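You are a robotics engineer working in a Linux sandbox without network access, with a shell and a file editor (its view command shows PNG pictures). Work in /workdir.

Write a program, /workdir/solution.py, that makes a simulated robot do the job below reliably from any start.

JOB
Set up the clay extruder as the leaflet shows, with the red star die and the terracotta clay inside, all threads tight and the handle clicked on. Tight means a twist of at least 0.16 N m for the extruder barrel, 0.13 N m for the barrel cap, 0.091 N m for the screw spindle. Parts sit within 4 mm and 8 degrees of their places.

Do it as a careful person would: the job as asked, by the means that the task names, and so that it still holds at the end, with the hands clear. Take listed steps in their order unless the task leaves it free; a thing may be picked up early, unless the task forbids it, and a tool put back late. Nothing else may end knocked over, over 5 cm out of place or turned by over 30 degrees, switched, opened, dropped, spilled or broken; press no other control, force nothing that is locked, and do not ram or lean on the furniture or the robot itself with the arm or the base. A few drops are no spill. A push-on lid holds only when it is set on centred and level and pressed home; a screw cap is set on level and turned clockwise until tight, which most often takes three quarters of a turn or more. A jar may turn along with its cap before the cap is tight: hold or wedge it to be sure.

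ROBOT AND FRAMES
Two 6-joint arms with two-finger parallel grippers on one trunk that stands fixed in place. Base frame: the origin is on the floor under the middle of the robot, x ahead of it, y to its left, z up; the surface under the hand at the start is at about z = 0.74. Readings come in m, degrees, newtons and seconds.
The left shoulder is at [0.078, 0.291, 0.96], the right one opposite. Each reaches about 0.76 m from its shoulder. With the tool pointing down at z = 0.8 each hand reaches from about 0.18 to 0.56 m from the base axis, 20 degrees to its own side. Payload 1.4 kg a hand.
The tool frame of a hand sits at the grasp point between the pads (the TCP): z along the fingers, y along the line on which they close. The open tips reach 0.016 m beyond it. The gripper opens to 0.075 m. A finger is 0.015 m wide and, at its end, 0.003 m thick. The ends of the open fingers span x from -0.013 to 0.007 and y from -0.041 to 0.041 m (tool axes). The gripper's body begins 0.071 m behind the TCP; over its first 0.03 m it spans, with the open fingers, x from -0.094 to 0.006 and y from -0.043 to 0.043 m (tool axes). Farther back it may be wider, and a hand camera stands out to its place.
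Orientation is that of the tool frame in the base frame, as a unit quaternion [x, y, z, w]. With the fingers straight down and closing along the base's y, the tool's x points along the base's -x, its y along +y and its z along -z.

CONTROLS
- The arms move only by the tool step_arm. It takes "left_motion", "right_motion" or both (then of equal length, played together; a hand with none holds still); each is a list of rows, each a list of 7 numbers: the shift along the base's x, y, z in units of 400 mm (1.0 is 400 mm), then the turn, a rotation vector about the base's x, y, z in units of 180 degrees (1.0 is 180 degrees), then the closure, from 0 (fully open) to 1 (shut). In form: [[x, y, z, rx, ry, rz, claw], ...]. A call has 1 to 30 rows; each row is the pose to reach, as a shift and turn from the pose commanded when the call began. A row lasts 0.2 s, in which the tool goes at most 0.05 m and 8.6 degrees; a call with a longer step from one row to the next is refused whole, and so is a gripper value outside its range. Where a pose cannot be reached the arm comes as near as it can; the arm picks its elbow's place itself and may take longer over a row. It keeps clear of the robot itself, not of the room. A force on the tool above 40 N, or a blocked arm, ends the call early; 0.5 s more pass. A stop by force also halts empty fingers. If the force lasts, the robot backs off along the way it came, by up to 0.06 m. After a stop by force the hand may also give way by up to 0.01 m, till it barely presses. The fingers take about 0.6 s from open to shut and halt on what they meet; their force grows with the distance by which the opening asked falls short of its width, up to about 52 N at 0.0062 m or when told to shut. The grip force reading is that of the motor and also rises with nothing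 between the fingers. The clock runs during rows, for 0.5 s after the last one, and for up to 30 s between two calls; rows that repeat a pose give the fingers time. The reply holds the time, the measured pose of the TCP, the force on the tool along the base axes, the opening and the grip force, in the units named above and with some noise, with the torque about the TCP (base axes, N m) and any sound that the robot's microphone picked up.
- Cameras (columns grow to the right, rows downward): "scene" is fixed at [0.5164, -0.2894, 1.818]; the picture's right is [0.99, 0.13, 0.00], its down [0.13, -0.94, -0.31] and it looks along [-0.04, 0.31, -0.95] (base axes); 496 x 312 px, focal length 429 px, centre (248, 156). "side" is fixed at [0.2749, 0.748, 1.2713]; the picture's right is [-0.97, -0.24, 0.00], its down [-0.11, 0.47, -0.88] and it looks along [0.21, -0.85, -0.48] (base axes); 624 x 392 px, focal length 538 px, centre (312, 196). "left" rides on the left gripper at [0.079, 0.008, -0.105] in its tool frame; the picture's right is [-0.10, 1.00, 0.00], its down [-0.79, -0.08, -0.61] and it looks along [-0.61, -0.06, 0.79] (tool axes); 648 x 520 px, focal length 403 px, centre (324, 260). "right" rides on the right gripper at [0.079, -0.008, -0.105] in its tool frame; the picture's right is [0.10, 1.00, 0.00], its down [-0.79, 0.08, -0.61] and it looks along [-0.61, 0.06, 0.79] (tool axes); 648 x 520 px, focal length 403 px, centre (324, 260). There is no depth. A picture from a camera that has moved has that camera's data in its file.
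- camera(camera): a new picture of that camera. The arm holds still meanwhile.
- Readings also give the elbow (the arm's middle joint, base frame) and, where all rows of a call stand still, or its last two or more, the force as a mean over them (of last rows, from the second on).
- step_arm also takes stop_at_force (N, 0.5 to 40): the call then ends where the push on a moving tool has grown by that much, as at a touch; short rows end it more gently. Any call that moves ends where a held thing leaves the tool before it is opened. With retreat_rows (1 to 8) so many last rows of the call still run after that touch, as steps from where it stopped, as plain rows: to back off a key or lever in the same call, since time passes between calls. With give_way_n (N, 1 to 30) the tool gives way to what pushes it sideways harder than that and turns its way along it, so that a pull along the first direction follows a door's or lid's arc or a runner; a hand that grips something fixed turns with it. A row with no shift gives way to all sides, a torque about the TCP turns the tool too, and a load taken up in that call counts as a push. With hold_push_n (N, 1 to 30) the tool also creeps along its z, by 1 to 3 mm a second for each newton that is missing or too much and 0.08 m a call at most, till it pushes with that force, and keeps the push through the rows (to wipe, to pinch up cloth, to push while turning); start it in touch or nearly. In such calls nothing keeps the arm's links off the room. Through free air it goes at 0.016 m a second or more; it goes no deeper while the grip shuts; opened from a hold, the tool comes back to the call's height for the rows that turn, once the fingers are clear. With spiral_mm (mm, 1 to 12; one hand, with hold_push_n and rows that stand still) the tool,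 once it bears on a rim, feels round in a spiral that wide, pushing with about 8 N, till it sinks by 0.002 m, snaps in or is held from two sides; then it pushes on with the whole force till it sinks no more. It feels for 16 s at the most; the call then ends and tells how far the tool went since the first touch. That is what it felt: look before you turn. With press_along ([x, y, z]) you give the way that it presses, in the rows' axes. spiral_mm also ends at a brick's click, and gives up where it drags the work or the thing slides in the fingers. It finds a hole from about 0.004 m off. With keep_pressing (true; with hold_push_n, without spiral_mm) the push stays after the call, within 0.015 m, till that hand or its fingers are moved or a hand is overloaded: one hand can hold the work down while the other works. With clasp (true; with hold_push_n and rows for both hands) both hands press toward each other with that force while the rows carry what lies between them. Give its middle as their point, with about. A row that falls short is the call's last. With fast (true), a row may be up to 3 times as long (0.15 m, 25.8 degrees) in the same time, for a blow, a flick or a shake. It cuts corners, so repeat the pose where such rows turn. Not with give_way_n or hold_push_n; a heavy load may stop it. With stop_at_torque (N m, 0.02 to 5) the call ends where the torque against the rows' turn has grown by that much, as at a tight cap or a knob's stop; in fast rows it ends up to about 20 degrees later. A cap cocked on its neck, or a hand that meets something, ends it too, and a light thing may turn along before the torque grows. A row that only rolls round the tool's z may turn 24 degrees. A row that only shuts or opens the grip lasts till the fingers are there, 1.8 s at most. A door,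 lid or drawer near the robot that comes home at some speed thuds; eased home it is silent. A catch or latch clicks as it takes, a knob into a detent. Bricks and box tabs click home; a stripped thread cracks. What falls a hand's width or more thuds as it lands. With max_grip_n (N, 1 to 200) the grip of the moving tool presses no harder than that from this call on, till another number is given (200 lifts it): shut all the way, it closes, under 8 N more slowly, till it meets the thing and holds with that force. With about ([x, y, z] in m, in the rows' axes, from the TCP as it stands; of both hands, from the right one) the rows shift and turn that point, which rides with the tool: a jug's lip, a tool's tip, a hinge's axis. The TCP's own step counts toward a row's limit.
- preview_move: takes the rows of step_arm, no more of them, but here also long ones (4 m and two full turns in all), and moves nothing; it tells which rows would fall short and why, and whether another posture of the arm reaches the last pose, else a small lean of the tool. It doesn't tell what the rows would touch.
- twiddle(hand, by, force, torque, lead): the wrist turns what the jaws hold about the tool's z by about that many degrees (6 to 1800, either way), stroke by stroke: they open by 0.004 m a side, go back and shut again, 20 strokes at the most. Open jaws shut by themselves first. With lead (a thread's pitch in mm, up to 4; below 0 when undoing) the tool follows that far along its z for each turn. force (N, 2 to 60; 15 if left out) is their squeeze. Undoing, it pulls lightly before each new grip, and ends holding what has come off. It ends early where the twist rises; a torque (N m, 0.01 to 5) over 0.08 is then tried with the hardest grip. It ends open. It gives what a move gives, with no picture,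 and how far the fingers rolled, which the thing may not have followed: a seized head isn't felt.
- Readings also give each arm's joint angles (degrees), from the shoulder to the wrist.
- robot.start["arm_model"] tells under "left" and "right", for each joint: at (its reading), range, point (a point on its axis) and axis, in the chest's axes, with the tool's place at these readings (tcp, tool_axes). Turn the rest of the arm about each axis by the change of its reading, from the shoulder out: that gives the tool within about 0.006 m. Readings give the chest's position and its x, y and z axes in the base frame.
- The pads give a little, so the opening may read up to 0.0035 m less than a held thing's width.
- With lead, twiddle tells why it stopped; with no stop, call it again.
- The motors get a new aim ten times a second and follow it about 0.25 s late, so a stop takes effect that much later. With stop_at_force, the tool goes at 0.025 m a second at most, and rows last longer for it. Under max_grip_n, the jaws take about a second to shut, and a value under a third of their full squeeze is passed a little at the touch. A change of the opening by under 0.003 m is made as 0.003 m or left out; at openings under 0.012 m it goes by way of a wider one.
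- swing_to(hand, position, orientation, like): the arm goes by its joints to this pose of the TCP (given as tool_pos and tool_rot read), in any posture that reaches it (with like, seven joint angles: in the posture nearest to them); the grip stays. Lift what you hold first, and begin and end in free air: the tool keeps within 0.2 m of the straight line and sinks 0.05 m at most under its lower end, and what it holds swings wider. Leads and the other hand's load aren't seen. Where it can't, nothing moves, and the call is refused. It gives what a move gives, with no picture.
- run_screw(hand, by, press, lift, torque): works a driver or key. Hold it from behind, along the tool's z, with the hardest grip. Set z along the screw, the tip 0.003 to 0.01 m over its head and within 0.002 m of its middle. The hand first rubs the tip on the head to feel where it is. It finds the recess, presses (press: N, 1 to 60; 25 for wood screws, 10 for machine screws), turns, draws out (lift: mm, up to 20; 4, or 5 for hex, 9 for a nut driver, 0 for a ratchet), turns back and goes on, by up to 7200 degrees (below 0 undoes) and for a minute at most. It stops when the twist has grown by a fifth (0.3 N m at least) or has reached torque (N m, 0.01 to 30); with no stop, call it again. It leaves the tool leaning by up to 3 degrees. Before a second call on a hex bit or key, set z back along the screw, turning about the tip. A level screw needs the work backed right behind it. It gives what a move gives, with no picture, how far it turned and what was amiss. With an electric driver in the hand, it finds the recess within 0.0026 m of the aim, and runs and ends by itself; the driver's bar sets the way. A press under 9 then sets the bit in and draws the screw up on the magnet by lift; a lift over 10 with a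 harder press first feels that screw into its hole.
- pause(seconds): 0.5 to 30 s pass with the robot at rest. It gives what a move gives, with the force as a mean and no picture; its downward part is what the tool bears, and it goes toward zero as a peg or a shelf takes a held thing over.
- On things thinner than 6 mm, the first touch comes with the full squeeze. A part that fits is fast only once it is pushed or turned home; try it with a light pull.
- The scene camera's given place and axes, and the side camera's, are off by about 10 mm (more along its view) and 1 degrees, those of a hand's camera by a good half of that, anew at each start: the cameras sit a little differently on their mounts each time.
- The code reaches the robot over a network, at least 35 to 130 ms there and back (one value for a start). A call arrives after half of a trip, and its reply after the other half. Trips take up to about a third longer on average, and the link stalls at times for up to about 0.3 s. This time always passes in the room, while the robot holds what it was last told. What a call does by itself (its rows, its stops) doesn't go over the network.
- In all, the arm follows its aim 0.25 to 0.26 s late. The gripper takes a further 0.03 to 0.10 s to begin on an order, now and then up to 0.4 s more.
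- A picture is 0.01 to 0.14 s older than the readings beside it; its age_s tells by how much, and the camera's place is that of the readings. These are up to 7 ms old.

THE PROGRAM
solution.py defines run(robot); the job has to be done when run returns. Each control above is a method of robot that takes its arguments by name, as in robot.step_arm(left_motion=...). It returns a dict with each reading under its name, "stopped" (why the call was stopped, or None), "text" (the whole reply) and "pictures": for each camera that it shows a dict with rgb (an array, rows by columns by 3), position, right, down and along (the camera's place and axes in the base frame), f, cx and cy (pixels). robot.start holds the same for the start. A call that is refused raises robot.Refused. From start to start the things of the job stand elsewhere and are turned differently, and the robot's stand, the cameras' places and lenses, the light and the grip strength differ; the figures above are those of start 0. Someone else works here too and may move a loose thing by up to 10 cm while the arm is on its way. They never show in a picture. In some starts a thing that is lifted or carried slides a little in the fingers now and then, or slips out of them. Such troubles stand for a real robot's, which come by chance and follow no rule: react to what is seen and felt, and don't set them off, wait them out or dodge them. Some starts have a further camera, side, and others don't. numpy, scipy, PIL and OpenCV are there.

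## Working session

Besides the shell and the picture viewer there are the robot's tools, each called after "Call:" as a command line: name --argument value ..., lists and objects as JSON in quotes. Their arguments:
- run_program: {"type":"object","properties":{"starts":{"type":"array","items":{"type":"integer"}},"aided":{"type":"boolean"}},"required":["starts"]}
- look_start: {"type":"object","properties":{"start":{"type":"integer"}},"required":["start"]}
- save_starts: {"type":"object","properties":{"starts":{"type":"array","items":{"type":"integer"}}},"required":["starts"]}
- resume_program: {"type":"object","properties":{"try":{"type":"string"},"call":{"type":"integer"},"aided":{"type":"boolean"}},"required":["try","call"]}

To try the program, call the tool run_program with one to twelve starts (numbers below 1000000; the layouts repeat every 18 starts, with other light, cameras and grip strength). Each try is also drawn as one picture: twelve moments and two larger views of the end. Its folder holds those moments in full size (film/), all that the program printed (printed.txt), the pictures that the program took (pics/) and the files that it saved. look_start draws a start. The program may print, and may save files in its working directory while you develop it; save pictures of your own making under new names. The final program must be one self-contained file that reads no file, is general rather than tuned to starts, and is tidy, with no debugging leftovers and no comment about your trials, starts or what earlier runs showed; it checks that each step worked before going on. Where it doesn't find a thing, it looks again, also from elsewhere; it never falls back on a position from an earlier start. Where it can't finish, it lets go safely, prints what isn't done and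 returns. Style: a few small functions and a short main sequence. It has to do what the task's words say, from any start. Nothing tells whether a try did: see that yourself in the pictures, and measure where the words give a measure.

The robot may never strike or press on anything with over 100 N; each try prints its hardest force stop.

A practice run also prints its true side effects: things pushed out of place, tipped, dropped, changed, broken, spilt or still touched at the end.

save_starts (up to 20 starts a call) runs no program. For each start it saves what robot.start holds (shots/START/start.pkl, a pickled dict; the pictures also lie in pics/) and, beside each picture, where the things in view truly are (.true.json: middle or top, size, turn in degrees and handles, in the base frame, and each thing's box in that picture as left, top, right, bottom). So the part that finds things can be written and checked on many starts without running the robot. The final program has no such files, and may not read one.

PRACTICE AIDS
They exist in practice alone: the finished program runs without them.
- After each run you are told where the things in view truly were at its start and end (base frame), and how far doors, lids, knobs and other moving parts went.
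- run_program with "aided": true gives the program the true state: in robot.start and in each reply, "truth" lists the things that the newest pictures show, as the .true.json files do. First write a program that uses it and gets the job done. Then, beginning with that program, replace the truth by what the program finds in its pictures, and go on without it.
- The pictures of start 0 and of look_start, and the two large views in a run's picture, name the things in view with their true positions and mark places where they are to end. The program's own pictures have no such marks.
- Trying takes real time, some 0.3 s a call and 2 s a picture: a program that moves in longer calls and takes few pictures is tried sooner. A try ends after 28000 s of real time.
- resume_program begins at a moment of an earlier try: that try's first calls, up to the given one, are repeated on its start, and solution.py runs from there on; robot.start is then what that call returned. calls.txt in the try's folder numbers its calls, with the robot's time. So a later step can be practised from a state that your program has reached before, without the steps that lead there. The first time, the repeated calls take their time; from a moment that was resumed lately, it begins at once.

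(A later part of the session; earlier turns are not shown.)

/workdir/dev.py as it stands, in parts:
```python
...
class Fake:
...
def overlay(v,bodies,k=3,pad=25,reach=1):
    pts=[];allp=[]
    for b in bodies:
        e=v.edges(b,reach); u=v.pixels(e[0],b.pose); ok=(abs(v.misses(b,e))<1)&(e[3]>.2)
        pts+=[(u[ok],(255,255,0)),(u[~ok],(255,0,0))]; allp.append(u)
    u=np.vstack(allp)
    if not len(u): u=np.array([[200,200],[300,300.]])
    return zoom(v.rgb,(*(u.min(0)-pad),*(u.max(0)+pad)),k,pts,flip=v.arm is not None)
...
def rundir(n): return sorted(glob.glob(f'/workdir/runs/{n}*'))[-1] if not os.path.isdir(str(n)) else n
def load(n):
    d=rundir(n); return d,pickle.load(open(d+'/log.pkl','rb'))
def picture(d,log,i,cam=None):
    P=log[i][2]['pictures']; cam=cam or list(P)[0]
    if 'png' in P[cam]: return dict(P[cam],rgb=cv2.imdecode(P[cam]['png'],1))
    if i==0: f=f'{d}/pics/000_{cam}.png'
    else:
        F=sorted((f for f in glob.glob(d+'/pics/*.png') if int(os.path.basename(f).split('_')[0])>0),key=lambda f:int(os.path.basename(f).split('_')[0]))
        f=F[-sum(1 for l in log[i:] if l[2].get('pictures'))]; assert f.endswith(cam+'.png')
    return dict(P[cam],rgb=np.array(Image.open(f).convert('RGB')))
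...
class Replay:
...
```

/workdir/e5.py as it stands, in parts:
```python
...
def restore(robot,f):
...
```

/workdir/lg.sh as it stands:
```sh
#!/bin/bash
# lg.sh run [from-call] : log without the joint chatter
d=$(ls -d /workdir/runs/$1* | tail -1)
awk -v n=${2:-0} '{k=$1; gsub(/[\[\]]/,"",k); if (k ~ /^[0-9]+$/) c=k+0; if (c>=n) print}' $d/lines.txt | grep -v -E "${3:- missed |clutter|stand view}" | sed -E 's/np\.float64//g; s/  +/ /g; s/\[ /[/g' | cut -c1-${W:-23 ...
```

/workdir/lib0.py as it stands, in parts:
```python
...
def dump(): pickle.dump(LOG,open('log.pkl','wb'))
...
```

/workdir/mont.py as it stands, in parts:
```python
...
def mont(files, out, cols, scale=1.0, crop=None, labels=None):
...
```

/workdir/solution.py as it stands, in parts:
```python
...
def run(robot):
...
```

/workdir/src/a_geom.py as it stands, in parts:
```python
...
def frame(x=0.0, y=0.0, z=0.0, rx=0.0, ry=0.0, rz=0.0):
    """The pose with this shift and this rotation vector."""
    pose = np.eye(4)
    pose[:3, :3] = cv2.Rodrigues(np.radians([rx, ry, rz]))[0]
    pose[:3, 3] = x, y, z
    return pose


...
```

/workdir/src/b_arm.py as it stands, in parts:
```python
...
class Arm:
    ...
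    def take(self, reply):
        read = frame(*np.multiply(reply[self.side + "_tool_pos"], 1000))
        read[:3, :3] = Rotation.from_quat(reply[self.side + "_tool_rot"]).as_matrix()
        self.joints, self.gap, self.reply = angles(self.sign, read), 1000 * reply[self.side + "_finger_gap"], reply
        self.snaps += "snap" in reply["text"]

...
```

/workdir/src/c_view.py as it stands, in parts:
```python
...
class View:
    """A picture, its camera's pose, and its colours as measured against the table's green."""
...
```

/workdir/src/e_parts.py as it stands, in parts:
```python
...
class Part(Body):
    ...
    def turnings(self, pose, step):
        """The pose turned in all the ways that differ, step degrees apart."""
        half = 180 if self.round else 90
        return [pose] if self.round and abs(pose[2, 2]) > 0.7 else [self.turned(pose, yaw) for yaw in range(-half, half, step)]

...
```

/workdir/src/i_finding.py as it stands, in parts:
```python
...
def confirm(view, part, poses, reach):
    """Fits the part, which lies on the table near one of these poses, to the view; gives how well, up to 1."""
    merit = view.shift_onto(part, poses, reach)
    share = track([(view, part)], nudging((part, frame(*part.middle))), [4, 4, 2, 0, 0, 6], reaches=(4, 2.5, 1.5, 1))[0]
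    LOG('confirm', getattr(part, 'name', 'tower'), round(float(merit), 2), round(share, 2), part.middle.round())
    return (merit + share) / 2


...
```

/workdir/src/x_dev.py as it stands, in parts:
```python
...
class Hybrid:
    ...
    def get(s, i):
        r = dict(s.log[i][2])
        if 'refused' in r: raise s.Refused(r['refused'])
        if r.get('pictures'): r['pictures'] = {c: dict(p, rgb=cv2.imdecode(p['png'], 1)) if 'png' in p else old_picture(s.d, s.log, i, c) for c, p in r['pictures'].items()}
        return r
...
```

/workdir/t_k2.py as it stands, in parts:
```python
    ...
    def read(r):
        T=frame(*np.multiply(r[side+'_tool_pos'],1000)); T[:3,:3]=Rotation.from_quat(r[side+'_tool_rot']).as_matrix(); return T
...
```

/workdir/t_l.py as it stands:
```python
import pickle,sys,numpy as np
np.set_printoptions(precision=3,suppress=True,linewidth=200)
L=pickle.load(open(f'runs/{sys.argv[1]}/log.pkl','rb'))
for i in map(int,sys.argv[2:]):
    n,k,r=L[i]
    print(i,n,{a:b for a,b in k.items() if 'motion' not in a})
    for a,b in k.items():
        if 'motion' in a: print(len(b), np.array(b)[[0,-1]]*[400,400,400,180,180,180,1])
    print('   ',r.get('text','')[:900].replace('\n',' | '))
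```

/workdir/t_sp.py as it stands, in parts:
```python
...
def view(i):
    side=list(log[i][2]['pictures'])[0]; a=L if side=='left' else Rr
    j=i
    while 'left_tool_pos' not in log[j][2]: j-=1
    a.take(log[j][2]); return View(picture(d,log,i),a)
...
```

View /workdir/start0/pics/000_side.png

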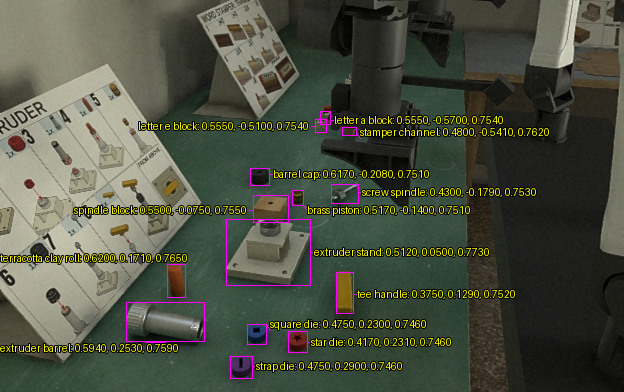

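```bash
cd /workdir && W=170 ./lg.sh 027_start109 378 'left missed|xxx' | awk '{k=$1; gsub(/[\[\]]/,"",k); if (k+0<390 || (k+0>=410 && k+0<=415) || (k+0>=437 && k+0<=470)|| (k+0>=493 && k+0<=495)) print}' | grep -v -E "stand \[|right missed .*run \[-?9"
```

```text
[378] fit tower [1.0] [-0.5 -2. -0. 0. -0. -0. ]
[378] both [1. 1. 1. 0.89] part [0.1 -0. 141.1 0.1 0.1] tower [554.3 39.2 740.1]
[378] CHECKPOINT cap 378 t 823.5
[378] PICK spindle right 0.99 135 0 t 672.5
[380] right missed [-0.44 6.73 -14.38 8.38 -0.13 -0.77] run [-3.6 9. -9. -9. 8.9 9. ]
[381] confirm spindle 0.56 0.75 [673. -134. 750.]
[381] TRUTH spindle [680. -121. 753.] -149.0 90 model [672.6 -134.1 750.1]
[381] pregrasp [2.2 -5.5 -2.6 -0. 0. 0.8]
[382] right missed [-0.16 5.6 -12.03 5.91 -0.09 -0.28] run [-1.1 9. -9. 3.6 -1.1 -1.8]
[382] settle [8.03 -0.03 1.05 0.01 -0.3 0.03] 8.1
[383] right STOPPED stopped in row 4 (right hand): the force on the tool passed its limit at 40 N (the readings are from after the stop); the commanded pose is now the me
[383] SETBACK the right arm was stopped: stopped in row 4 (right hand): the force on the tool passed its limit at 40 N (the readings are from after the stop); the command
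[384] right missed [-0.09 0.39 -0.57 0.16 0.61 -0.28] run [0. 0. 0. 0. 0. 0.]
[386] right missed [-0.34 -2.47 0.35 -0.34 0.02 0.37] run [-0.6 -9. 9. 1.8 -0.1 -0.4]
[410] confirm handle 0.73 1.0 [445. 30. 751.]
[410] confirm handle 0.77 0.95 [444. 29. 752.]
[410] confirm handle 0.75 0.98 [441. 28. 751.]
[410] find handle [(0.78, 441, 28)]
[410] confirm spindle 0.59 0.67 [673. -133. 753.]
[410] confirm spindle 0.63 0.68 [674. -131. 752.]
[410] confirm spindle 0.61 0.65 [676. -131. 752.]
[410] confirm spindle 0.18 0.21 [536. -317. 753.]
[410] confirm spindle 0.21 0.09 [541. -314. 753.]
[410] confirm spindle 0.15 0.19 [542. -300. 753.]
[410] confirm spindle 0.16 0.1 [547. -206. 753.]
[410] confirm spindle 0.17 0.14 [545. -206. 753.]
[410] confirm spindle 0.14 0.23 [546. -183. 754.]
[410] confirm spindle 0.18 0.23 [536. -317. 753.]
[410] confirm spindle 0.21 0.45 [532. -336. 753.]
[410] confirm spindle 0.14 0.24 [543. -304. 754.]
[410] confirm spindle 0.14 0.11 [478. -113. 753.]
[410] confirm spindle 0.14 0.3 [489. -114. 754.]
[410] confirm spindle 0.15 0.19 [477. -99. 753.]
[410] find spindle [(0.58, 639, -150), (0.22, 536, -296), (0.16, 491, -153), (0.16, 533, -356), (0.14, 549, -222)]
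[410] CHECKPOINT survey410 410 t 880.8
[410] PICK spindle right 0.99 135 0 t 880.8
[412] confirm spindle 0.59 0.24 [656. -141. 751.]
[412] TRUTH spindle [680. -121. 753.] -149.0 90 model [655.5 -140.8 751.1]
[412] pregrasp [-18.6 -9.2 -0.4 -0. 0. -0.1]
[412] PICK spindle right 0.99 130 0 t 901.0
[413] right missed [-0.19 1.63 -4.87 3.55 -0.13 -0.31] run [-0.4 0.4 -4.1 9. 1. -1.2]
[414] confirm spindle 0.48 0.29 [669. -136. 748.]
[414] SETBACK the spindle is not where it was
[415] right missed [-0.12 -1.75 4.2 -2.09 -0.04 0.01] run [0. 0. 0. 0. 0. 0.]
[437] confirm handle 0.75 1.0 [444. 28. 752.]
[437] confirm handle 0.78 1.0 [443. 28. 752.]
[437] confirm handle 0.75 0.95 [444. 28. 751.]
[437] find handle [(0.79, 443, 28)]
[437] confirm spindle 0.63 0.62 [671. -134. 752.]
[437] confirm spindle 0.64 0.57 [671. -135. 753.]
[437] confirm spindle 0.62 0.66 [668. -132. 753.]
[437] confirm spindle 0.15 0.13 [545. -209. 753.]
[437] confirm spindle 0.21 0.05 [595. -245. 753.]
[437] confirm spindle 0.3 0.5 [544. -230. 753.]
[437] confirm spindle 0.17 0.21 [535. -320. 753.]
[437] confirm spindle 0.17 0.19 [535. -320. 753.]
[437] confirm spindle 0.15 0.26 [543. -306. 754.]
[437] confirm spindle 0.17 0.2 [538. -306. 753.]
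[437] confirm spindle 0.17 0.19 [535. -320. 753.]
[437] confirm spindle 0.15 0.24 [543. -304. 754.]
[437] confirm spindle 0.14 0.33 [493. -115. 753.]
[437] confirm spindle 0.14 0.15 [477. -111. 753.]
[437] confirm spindle 0.14 0.21 [479. -120. 753.]
[437] find spindle [(0.57, 634, -152), (0.2, 542, -191), (0.17, 530, -343), (0.17, 531, -342), (0.17, 494, -155)]
[437] CHECKPOINT survey437 437 t 942.9
[437] PICK spindle right 0.99 135 0 t 942.9
[439] confirm spindle 0.59 0.72 [672. -133. 750.]
[439] TRUTH spindle [680. -121. 753.] -149.0 90 model [672.3 -133.4 750.2]
[439] pregrasp [4.4 -1.7 -3.2 -0. 0. 0.6]
[440] right missed [-0.14 -0.04 -1.24 0.16 -0.13 -0.14] run [-0.4 7.2 -6.9 1.6 -0.5 0.1]
[440] settle [4.67 -0.33 3.9 0.13 -0.56 0.02] 6.12
[441] right missed [-0.04 0.96 -2.04 1.98 -0. -0.04] run [0. 0. -1. 0. 0.5 0. ]
[441] settle [-2.12 -1.03 -1.29 0.06 0.41 0.11] 2.72
[442] right missed [0.03 -1.2 1.79 -0.57 0.07 0. ] run [0. 0. 0. 0.7 0. -0.5]
[443] right missed [-0.12 -0.23 1.31 1.22 -0.31 0.02] run [-0.2 1.1 -0.1 -0.8 -0.5 0.3]
[443] settle [-8.27 -2.41 -5.5 -0.15 1.15 0.02] 10.28
[444] right missed [0.06 1.38 -2.34 1.93 0.23 -0.07] run [0. 0. 0.7 1.7 0. -0.4]
[444] settle [-2.56 -0.82 -2.84 0.05 0.5 -0.08] 3.95
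[445] right missed [0.01 -1.43 2. -1.59 0.07 0.02] run [0. 0. 0.7 0. 0. 0. ]
[445] settle [3.14 0.43 3.86 0.22 -0.33 -0.1 ] 5.01
[446] right missed [0.04 0.07 1.48 0.42 0. -0.01] run [0. 0. -0.9 0. 0. 0. ]
[446] settle [-7.54 -1.63 -6.8 -0.1 1.05 -0.09] 10.34
[447] right missed [-0. -1.71 5.23 -1.69 0.05 0.06] run [0. 0. 1.4 0.6 0. 0.2]
[447] miss [6.9 1.8 12. 0.3 -1.8 0.2]
[448] right missed [0.03 -0.01 -0.39 -0.63 -0.03 0.03] run [0. 0. 0. 0. 0. 0.]
[448] gap 25.2
[449] right missed [-0.07 1.51 0.16 0.87 -0.11 -0.16] run [0. -3.6 -2.3 5.7 0. 0.3]
[450] fit spindle [0.24, 0.21, 0.18, 0.29, 0.34, 0.6, 0.31, 0.27] [-7.9 -3.9 -1.2 -1.8 2.7 -1.2]
[450] TRUTH spindle [681. -124. 800.] -60.0 89 model [669. -137.5 803.1]
[452] fit spindle [0.61, 0.44, 0.62, 0.5, 0.52, 0.31, 0.45, 0.41] [7.9 -0.9 -2.3 0.5 -3.2 1.7]
[453] right missed [0.25 -2.66 1.89 -0.91 0.06 -0.05] run [0.7 6.5 -1.4 -3. 0.4 3.4]
[454] right missed [0.16 0.04 -0.18 -0.67 0.07 -0.02] run [0.2 -0.4 2.1 -3.4 0.1 -0. ]
[455] right missed [-0.19 0.01 -0.56 0.94 -0.14 -0.04] run [0. 0. 0. 0. 0. 0.]
[455] laid [-3.2 -2.9 -3.2 -0.3 0.3 -0. ] [4.5, 2.6, -3.4]
[456] right missed [0.11 -0.07 0.08 -0.1 0.15 0.04] run [0. 0. 0. 0. 0. 0.]
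[457] right missed [0.11 0.31 2.03 -0.08 -0.02 0.03] run [0. -8.9 -1.7 9. 0. 0. ]
[458] confirm spindle 0.75 0.69 [335. -86. 750.]
[458] TRUTH spindle [342. -80. 754.] -88.0 90 model [334.6 -86. 750.2]
[458] PICK spindle right 0.98 90 0 t 999.4
[460] confirm spindle 0.57 0.4 [342. -85. 748.]
[460] TRUTH spindle [342. -80. 754.] -88.0 90 model [341.7 -84.6 748.5]
[460] pregrasp [7. 3.1 -1.8 -0. 0. -2.4]
[461] right missed [0.07 -1.62 -0.55 0.2 -0.07 0.26] run [-0.6 3.3 0.9 -4.4 -0. 1.8]
[461] settle [7.06 5.19 6.07 0.53 -0.83 -0.06] 10.7
[462] right missed [0.02 -0.44 0.39 0.17 0.04 -0.05] run [0. -1.7 0. -0.5 0. 1.1]
[462] settle [-1.37 -0.69 0.93 -0.06 0.13 0.29] 1.82
[463] right missed [-0.05 -0.31 0.3 -0.53 -0.1 0.13] run [0.1 1.3 0.3 -1.4 -0. -0.9]
[463] settle [1.26 0.78 0.45 0.18 -0.21 -0.06] 1.57
[464] right missed [0.05 0.04 -0.03 -0.19 0.04 0.05] run [0. 0. 0. -0.3 0. 0. ]
[464] settle [0.64 0.68 0.38 0.12 -0.15 -0.06] 1.02
[464] miss [-0.6 -0.6 -0.6 -0.2 0.3 0.2]
[465] right missed [-0.02 -0.06 0.12 -0.06 0. -0.02] run [0. 0. 0. 0. 0. 0.]
[465] gap 25.4
[466] right STOPPED stopped in row 7 (right hand): the held thing left the tool; the commanded pose is now the measured one []
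[466] SETBACK the right arm was stopped: stopped in row 7 (right hand): the held thing left the tool; the commanded pose is now the measured one
[468] right missed [0.06 0.54 1.07 0.17 -0.11 0.06] run [0.1 -2.7 -2.7 5.5 0.1 -0. ]
[469] right missed [0.08 -1.42 -0.32 0.2 0.22 0.16] run [0.1 3.4 4.6 -5.1 -0.1 -0.3]
[470] SETBACK the spindle is not in the hand
[493] confirm handle 0.72 1.0 [445. 30. 751.]
[493] confirm handle 0.77 1.0 [444. 29. 752.]
[493] confirm handle 0.74 1.0 [441. 28. 752.]
[493] find handle [(0.79, 444, 29)]
[493] confirm spindle 0.69 0.68 [349. -8. 753.]
[493] confirm spindle 0.69 0.62 [350. -9. 753.]
[493] confirm spindle 0.66 0.36 [353. -12. 753.]
[493] confirm spindle 0.18 0.18 [541. -319. 753.]
[493] confirm spindle 0.15 0.3 [543. -309. 753.]
[493] confirm spindle 0.21 0.32 [537. -322. 753.]
[493] confirm spindle 0.16 0.15 [547. -207. 753.]
[493] confirm spindle 0.17 0.22 [545. -205. 753.]
[493] confirm spindle 0.14 0.18 [545. -195. 755.]
[493] confirm spindle 0.16 0.1 [479. -110. 753.]
[493] confirm spindle 0.14 0.25 [512. -115. 753.]
[493] confirm spindle 0.14 0.33 [492. -112. 753.]
[493] confirm spindle 0.18 0.23 [537. -313. 753.]
[493] confirm spindle 0.19 0.39 [533. -341. 753.]
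[493] confirm spindle 0.14 0.17 [543. -311. 753.]
[493] find spindle [(0.56, 310, 0), (0.2, 540, -283), (0.2, 537, -302), (0.17, 492, -152), (0.15, 550, -245)]
[493] CHECKPOINT survey493 493 t 1061.9
[493] PICK spindle left 0.94 90 0 t 1051.2
[495] confirm spindle 0.36 0.21 [322. -13. 752.]
[495] SETBACK the spindle is not where it was
```

```bash
cd /workdir && cat > t_c2.py <<'E'
from dev import *
exec(open('e5.py').read())
d,log=load('027_start109')
class R: truth={}; n=0
REC=R()
ims=[]
for ck,i,side in (('survey410',412,'right'),('survey410',414,'right'),('survey437',460,'right'),('survey493',495,'left')):
    cell=restore(Fake(None),d+f'/ck_{ck}.pkl'); a=getattr(cell,side); a.take(log[i-1][2]); p=cell.parts[5]
    if i==460: p.pose=frame(334.6,-86,753,rz=-88)@frame(ry=-90)@frame(z=-p.height/2)
    v=View(picture(d,log,i),a); p0=p.pose
    confirm(v,p,p.turnings(p.pose,10),30)
    ims.append(overlay(v,[p],3,45))
mont(ims,'/workdir/o.png',2)
E
cat mont.py zoom.py; OMP_NUM_THREADS=1 python3 t_c2.py
```

```text
import sys, numpy as np
from PIL import Image, ImageDraw
def mont(files, out, cols, scale=1.0, crop=None, labels=None):
    ims=[Image.open(f).convert('RGB') if isinstance(f,str) else Image.fromarray(f) for f in files]
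    if crop: ims=[i.crop(crop) for i in ims]
    ims=[i.resize((int(i.width*scale),int(i.height*scale)),Image.LANCZOS) for i in ims]
    w=max(i.width for i in ims);h=max(i.height for i in ims)
    rows=(len(ims)+cols-1)//cols
    M=Image.new('RGB',(w*cols,h*rows))
    d=ImageDraw.Draw(M)
    for k,i in enumerate(ims):
        M.paste(i,((k%cols)*w,(k//cols)*h))
        lab = labels[k] if labels else (files[k][-30:] if isinstance(files[k],str) else str(k))
        d.text(((k%cols)*w+3,(k//cols)*h+3),lab,fill=(255,255,0))
    M.save(out)
import numpy as np, cv2, pickle
from PIL import Image
def zoom(rgb, box, k, pts=None, flip=True, grid=False, lines=None):
    x0,y0,x1,y1=[int(v) for v in box]
    pad=200; im=cv2.copyMakeBorder(np.ascontiguousarray(rgb),pad,pad,pad,pad,cv2.BORDER_CONSTANT)
    im=cv2.resize(im[y0+pad:y1+pad,x0+pad:x1+pad],None,fx=k,fy=k,interpolation=cv2.INTER_CUBIC)
    for P,col in (pts or []):
        for u,v in P:
            if np.isfinite(u) and np.isfinite(v) and abs(u)<5000 and abs(v)<5000:
                cv2.circle(im,(int(round((u-x0+.5)*k-.5)),int(round((v-y0+.5)*k-.5))),1,col,-1)
    if flip: im=np.ascontiguousarray(im[::-1,::-1])
    if grid:
        H,W=im.shape[:2]
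        for u in range((x0//20+1)*20,x1,20):
            X=int((u-x0+.5)*k); X=W-1-X if flip else X
            cv2.line(im,(X,0),(X,8),(255,255,0)); cv2.putText(im,str(u),(X-10,20),0,0.35,(255,255,0))
        for v in range((y0//20+1)*20,y1,20):
            Y=int((v-y0+.5)*k); Y=H-1-Y if flip else Y
            cv2.line(im,(0,Y),(8,Y),(255,255,0)); cv2.putText(im,str(v),(10,Y+4),0,0.35,(255,255,0))
    return im
[0] confirm spindle 0.59 0.24 [ 656. -141.  751.]
[0] confirm spindle 0.5 0.77 [ 669. -135.  753.]
[0] confirm spindle 0.58 0.36 [338. -86. 754.]
[0] confirm spindle 0.36 0.21 [322. -13. 752.]
```

View /workdir/o.png

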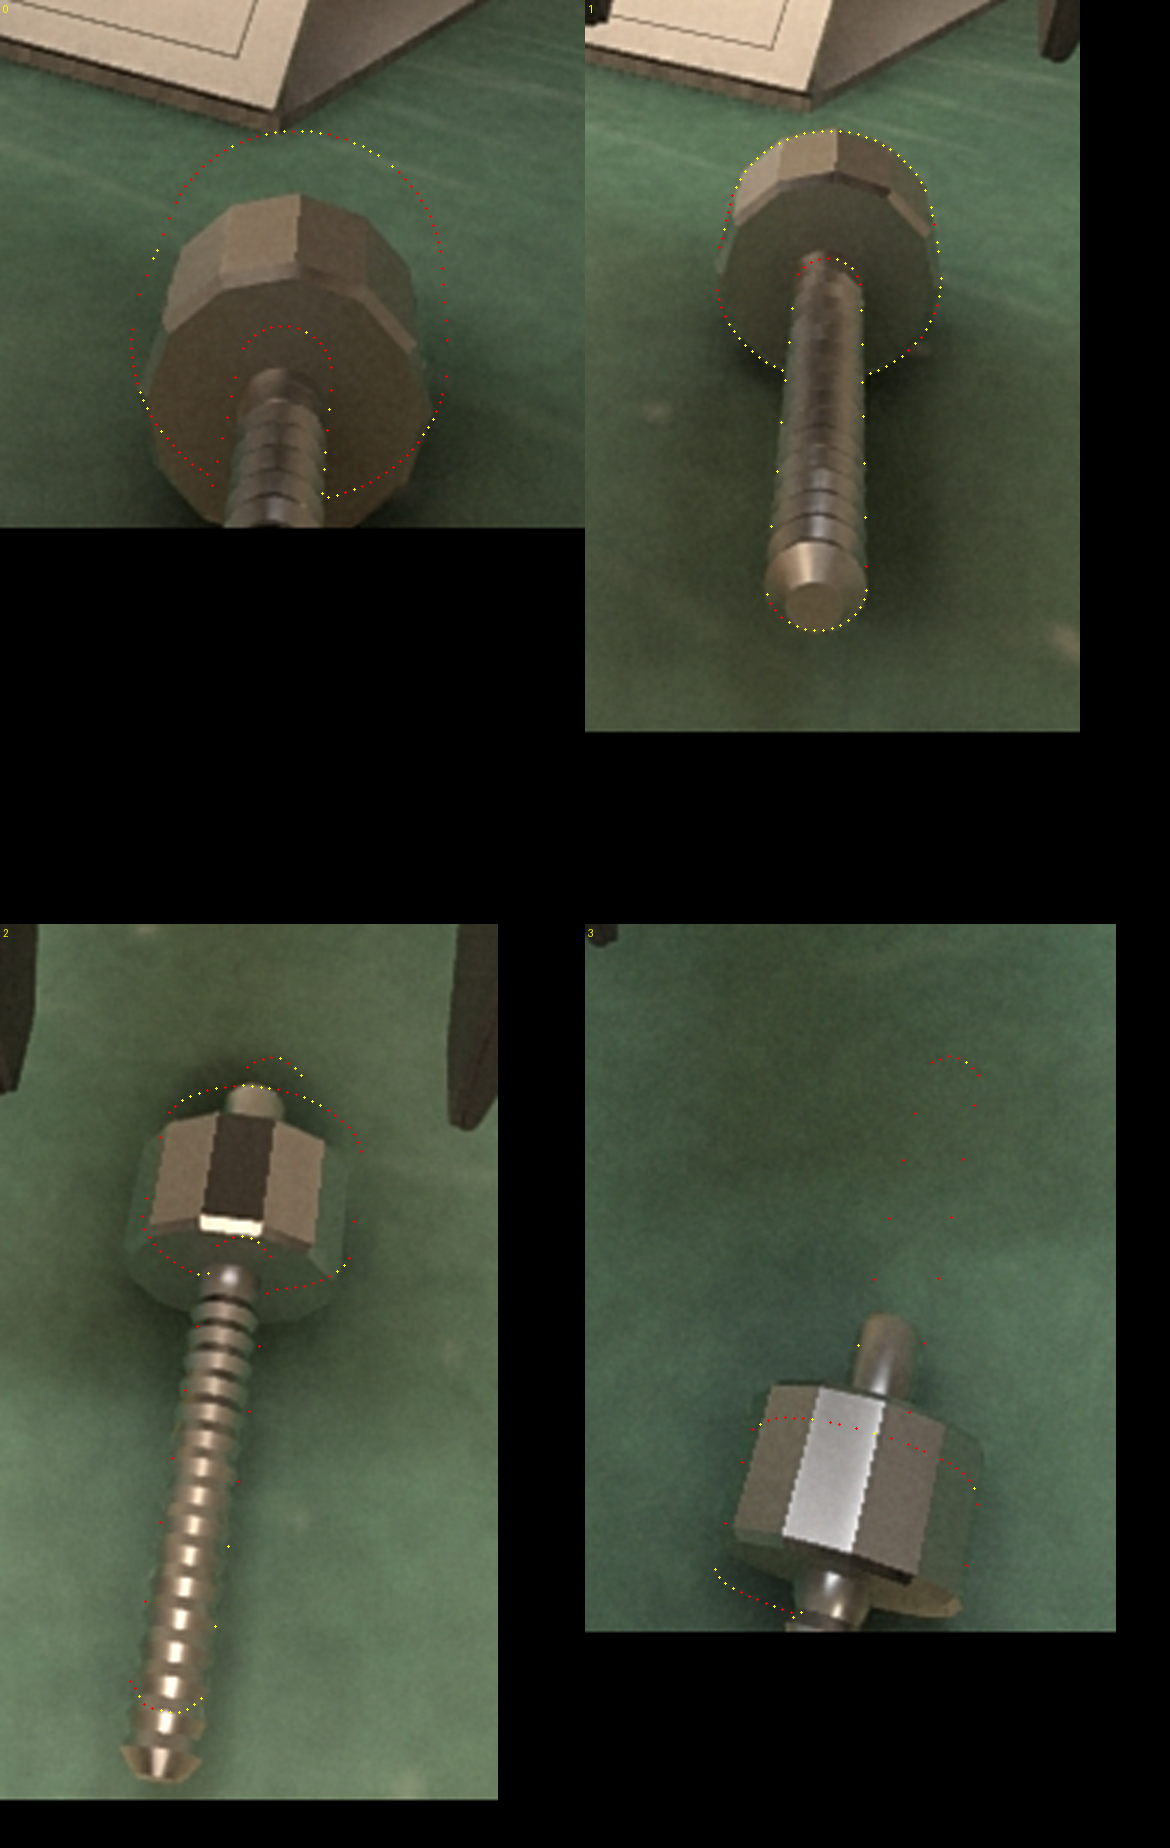

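```bash
cd /workdir && cat > collect.py <<'E'
"""replays a run with its own solution.py and records the state at each vision step: python3 collect.py run..."""
import sys,pickle,copy,os,glob,numpy as np
import dev
for run_ in sys.argv[1:]:
    d=dev.rundir(run_); G={'__name__':'sol'}; exec(compile(open(d+'/solution.py').read(),'solution.py','exec'),G); cases=[]; cells=[]
    ci=G['Cell'].__init__
    def init(s,r,ci=ci): ci(s,r); cells.append(s)
    G['Cell'].__init__=init
    def snap(kind,part,**k):
        c=cells[0]
        cases.append(copy.deepcopy(dict(kind=kind,n=G['REC'].n,name=part.name,arms=[{a:v for a,v in x.__dict__.items() if a not in('robot','reply')} for x in (c.left,c.right)],
            parts=[(p.pose,p.held,p.state,p.origin,p.holder and p.holder.side) for p in c.parts],tower=c.tower.pose,truth=G['REC'].truth,**k)))
    def wrap(name,f):
        g=G[name]
        def h(*a,**k): f(*a,**k); return g(*a,**k)
        G[name]=h
    wrap('find_below',lambda arm,part:snap('below',part,side=arm.side))
    wrap('find_in_hand',lambda part,view:snap('hand',part,side=part.holder.side,joints=view.joints))
    wrap('gauge',lambda cell,part:snap('gauge',part))
    wrap('measure',lambda cell,part,height,*a:snap('measure',part,height=height))
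    try: G['run'](dev.Replay(d))
    except dev.Done as e: print(e)
    pickle.dump(cases,open(d+'/cases.pkl','wb')); print(run_,len(cases),G['REC'].n,flush=True)
E
(OMP_NUM_THREADS=1 python3 collect.py 027_start108 027_start110 027_start112 & OMP_NUM_THREADS=1 python3 collect.py 027_start109 027_start111 027_start113; wait) 2>&1 | tail -20
```

```text
Still running in the background as job /tmp/bash_jobs.1000/cb3877e97dcf (pid 7369).
```

```bash
cd /workdir && cat /tmp/bash_jobs.1000/cb3877e97dcf/stdout; ls -la runs/027*/cases.pkl; cat > t_slip.py <<'E'
import pickle,glob,re
for d in sorted(glob.glob('runs/*')):
    try: L=pickle.load(open(d+'/log.pkl','rb'))
    except Exception: continue
    for i,(n,k,r) in enumerate(L):
        if 'left the tool' in (r.get('text') or ''):
            s='left' if 'left_motion' in k else 'right'
            j=i-1
            while j>0 and not (L[j][1].get(s+'_motion') and 'max_grip_n' in L[j][1]): j-=1
            print(d,i,r['stopped'][:30],r[s+'_tool_pos'],'t',r['t'],'gripped',j,L[j][2].get('t'),L[j][2].get(s+'_tool_pos'),L[j][2].get(s+'_finger_gap'))
E
python3 t_slip.py
```

```text
-rw-r--r-- 1 agent agent 799774 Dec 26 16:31 runs/027_start108/cases.pkl
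-rw-r--r-- 1 agent agent 548927 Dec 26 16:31 runs/027_start109/cases.pkl
-rw-r--r-- 1 agent agent 648876 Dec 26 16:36 runs/027_start110/cases.pkl
-rw-r--r-- 1 agent agent 594433 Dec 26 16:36 runs/027_start111/cases.pklTraceback (most recent call last):
  File "/workdir/t_slip.py", line 5, in <module>
    for i,(n,k,r) in enumerate(L):
          ^^^^^^^
ValueError: too many values to unpack (expected 3)
```

```bash
cd /workdir && sed -i 's/    for i,(n,k,r) in enumerate(L):/    if not isinstance(L,list) or len(L[0])!=3: continue\n    for i,(n,k,r) in enumerate(L):/' t_slip.py && python3 t_slip.py; python3 t_l.py 027_start113 133 | cut -c1-1200; W=200 ./lg.sh 027_start113 60 | grep -v confirm | head -40
```

```text
runs/027_start109 95 stopped in row 5 (left hand):  [0.4728, 0.3409, 0.8582] t 196.0 gripped 92 179.7 [0.4729, 0.3475, 0.7678] 0.0294
runs/027_start109 466 stopped in row 7 (right hand): [0.3762, -0.078, 0.8059] t 1023.4 gripped 465 1021.5 [0.3711, -0.0814, 0.7574] 0.0254
133 step_arm {}
30 [[   0.       0.       0.       0.       0.       0.       0.333]
 [   2.569   -1.764    4.269   30.619   57.899 -166.779    0.333]]
    t: 278.7 | left_tool_pos: [0.2297, 0.306, 0.8203] | left_tool_rot: [0.023, 0.99, 0.138, -0.001] | left_force: [5.7, -0.1, -1.6] | left_moment: [-0.09, -0.07, 0.09] | left_finger_gap: 0.0505 | left_gripper_force: 0.1 | left_joint angles: [11.1, 3.1, 0.0, 143.0, 36.8, 105.6, 8.8] | left_elbow: [0.0939, 0.2929, 1.224] | left hand out of reach, approached as far as the arm can: row 10 (row 10: the arm would meet the robot's body; short by 0.002 m and 3.0 degrees) | right_tool_pos: [0.2691, -0.4033, 0.978] | right_tool_rot: [0.09, 0.996, -0.001, 0.001] | right_force: [1.3, 0.5, -1.0] | right_moment: [-0.01, 0.04, 0.01] | right_finger_gap: 0.075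 | right_gripper_force: 0.1 | right_joint angles: [-23.8, 0.7, 0.0, 104.3, 74.9, 90.0, -13.4] | right_elbow: [0.0812, -0.309, 1.2242] | left joints allow a turn about the tool's z of: [90.0, -120.0] | chest position: [-0.0001, -0.0, 0.96] | chest axes: [[1.0, 0.0, 0.0], [0.0, 1.0, 0.0], [0.0,
[60] TRUTH die [582. 206. 746.] -100.0 0 model [586.3 196.2 746.1]
[60] pregrasp [0.2 -1.4 0.4 0. 0. -0.8]
[61] settle [0.24 -1.87 -1.32 -0. 0.02 0.09] 2.3
[62] settle [0.64 -2.25 -0.24 -0.15 -0.12 -0.09] 2.36
[63] settle [-1.98 0.32 -1.19 0.21 0.18 0.06] 2.35
[64] settle [-0.23 0.2 -0.61 0.14 0. 0.05] 0.7
[64] miss [0.2 -0.1 1. -0.3 -0. -0.2]
[65] gap 25.0
[67] fit die [1.0] [-0.1 0.2 -0.5 0.1 0.2 -0. ]
[67] TRUTH die [583. 209. 784.] -100.0 1 model [586.4 197.3 784.5]
[67] CHECKPOINT die_held 67 t 136.2
[71] fit tower [0.89] [1.4 -0.5 -0.4 -0. -0. -0.1]
[71] fit die [0.97] [-0.7 -0.3 -0.6 -0.1 0.4 -0. ]
[71] both [0.97 1. 0.91 0.81] part [-0.4 0.4 86.5 0.8 0.1] tower [463. 292.7 739.5]
[71] TRUTH die [0.5 0. 86.5] -79.0 0 stand [462. 300.] -90.0
[74] fit tower [0.87] [0.2 0.1 -0.3 -0. -0. -0.1]
[74] fit die [1.0] [-0.2 0.5 0.5 0.2 0.7 -0.1]
[74] both [1. 1. 0.86 0.83] part [-2.3 0.5 70.5 1. -0.1] tower [463.2 292.8 739.2]
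[74] TRUTH die [-1.5 0. 70.5] -78.0 0 stand [462. 300.] -90.0
[74] settle [4.01 -0.58 0.46 -0.07 -0.97 -0.06] 4.2
[75] settle [-0.52 0.2 -0.49 0.1 -0.3 -0.12] 0.81
[75] settled [3.4 -0.3 73.6 -0.3 0.2 -0.6]
[76] sunk [-1.1 0. 61.5 1.4 0.3 -0.5] [-3.6, 0.0, 4.0]
[77] landed [0.4 -0.2 61.8 -0.2 0.1 -1.2] [6.0, -0.5, -0.6]
[79] fit tower [0.81] [-0.1 -0.3 -0.5 -0. -0. -0.2]
[79] both [0.96 0.33 0.81 0.82] part [0.1 -0.1 61.9 -0.5 0.2] tower [463.1 292.6 738.7]
[79] TRUTH die [-0.5 0. 61.5] -77.0 0 stand [463. 300.] -90.0
[85] fit tower [0.81] [0. -0.2 1.2 -0. -0. 0.1]
[85] both [0.97 1. 0.85 0.81] part [0.2 -0.1 61.8 -0. -0.1] tower [463. 292.4 740.1]
[85] TRUTH die [-0.5 0. 61.5] -77.0 0 stand [463. 300.] -90.0
[85] CHECKPOINT die 85 t 167.6
[85] PICK barrel left 0.16 -120 0 t 165.6
[88] TRUTH barrel [414. 429. 759.] 157.0 95 model [417.1 423.7 759.5]
[88] pregrasp [2.4 0. 0.3 -0. -0. -0. ]
[89] settle [-3.13 0.18 -0.97 -0.05 0.44 -0.05] 3.31
[90] settle [1.38 -0.31 0.12 0.29 -0.06 0.21] 1.46
[91] settle [-1.94 0.47 -0.21 -0.01 0.25 0.01] 2.02
[92] settle [-0.1 0.38 0.27 0.18 0.03 0.15] 0.53
[92] miss [0.1 -0.4 -0.4 -0.4 -0.1 -0.5]
[93] gap 39.3
```

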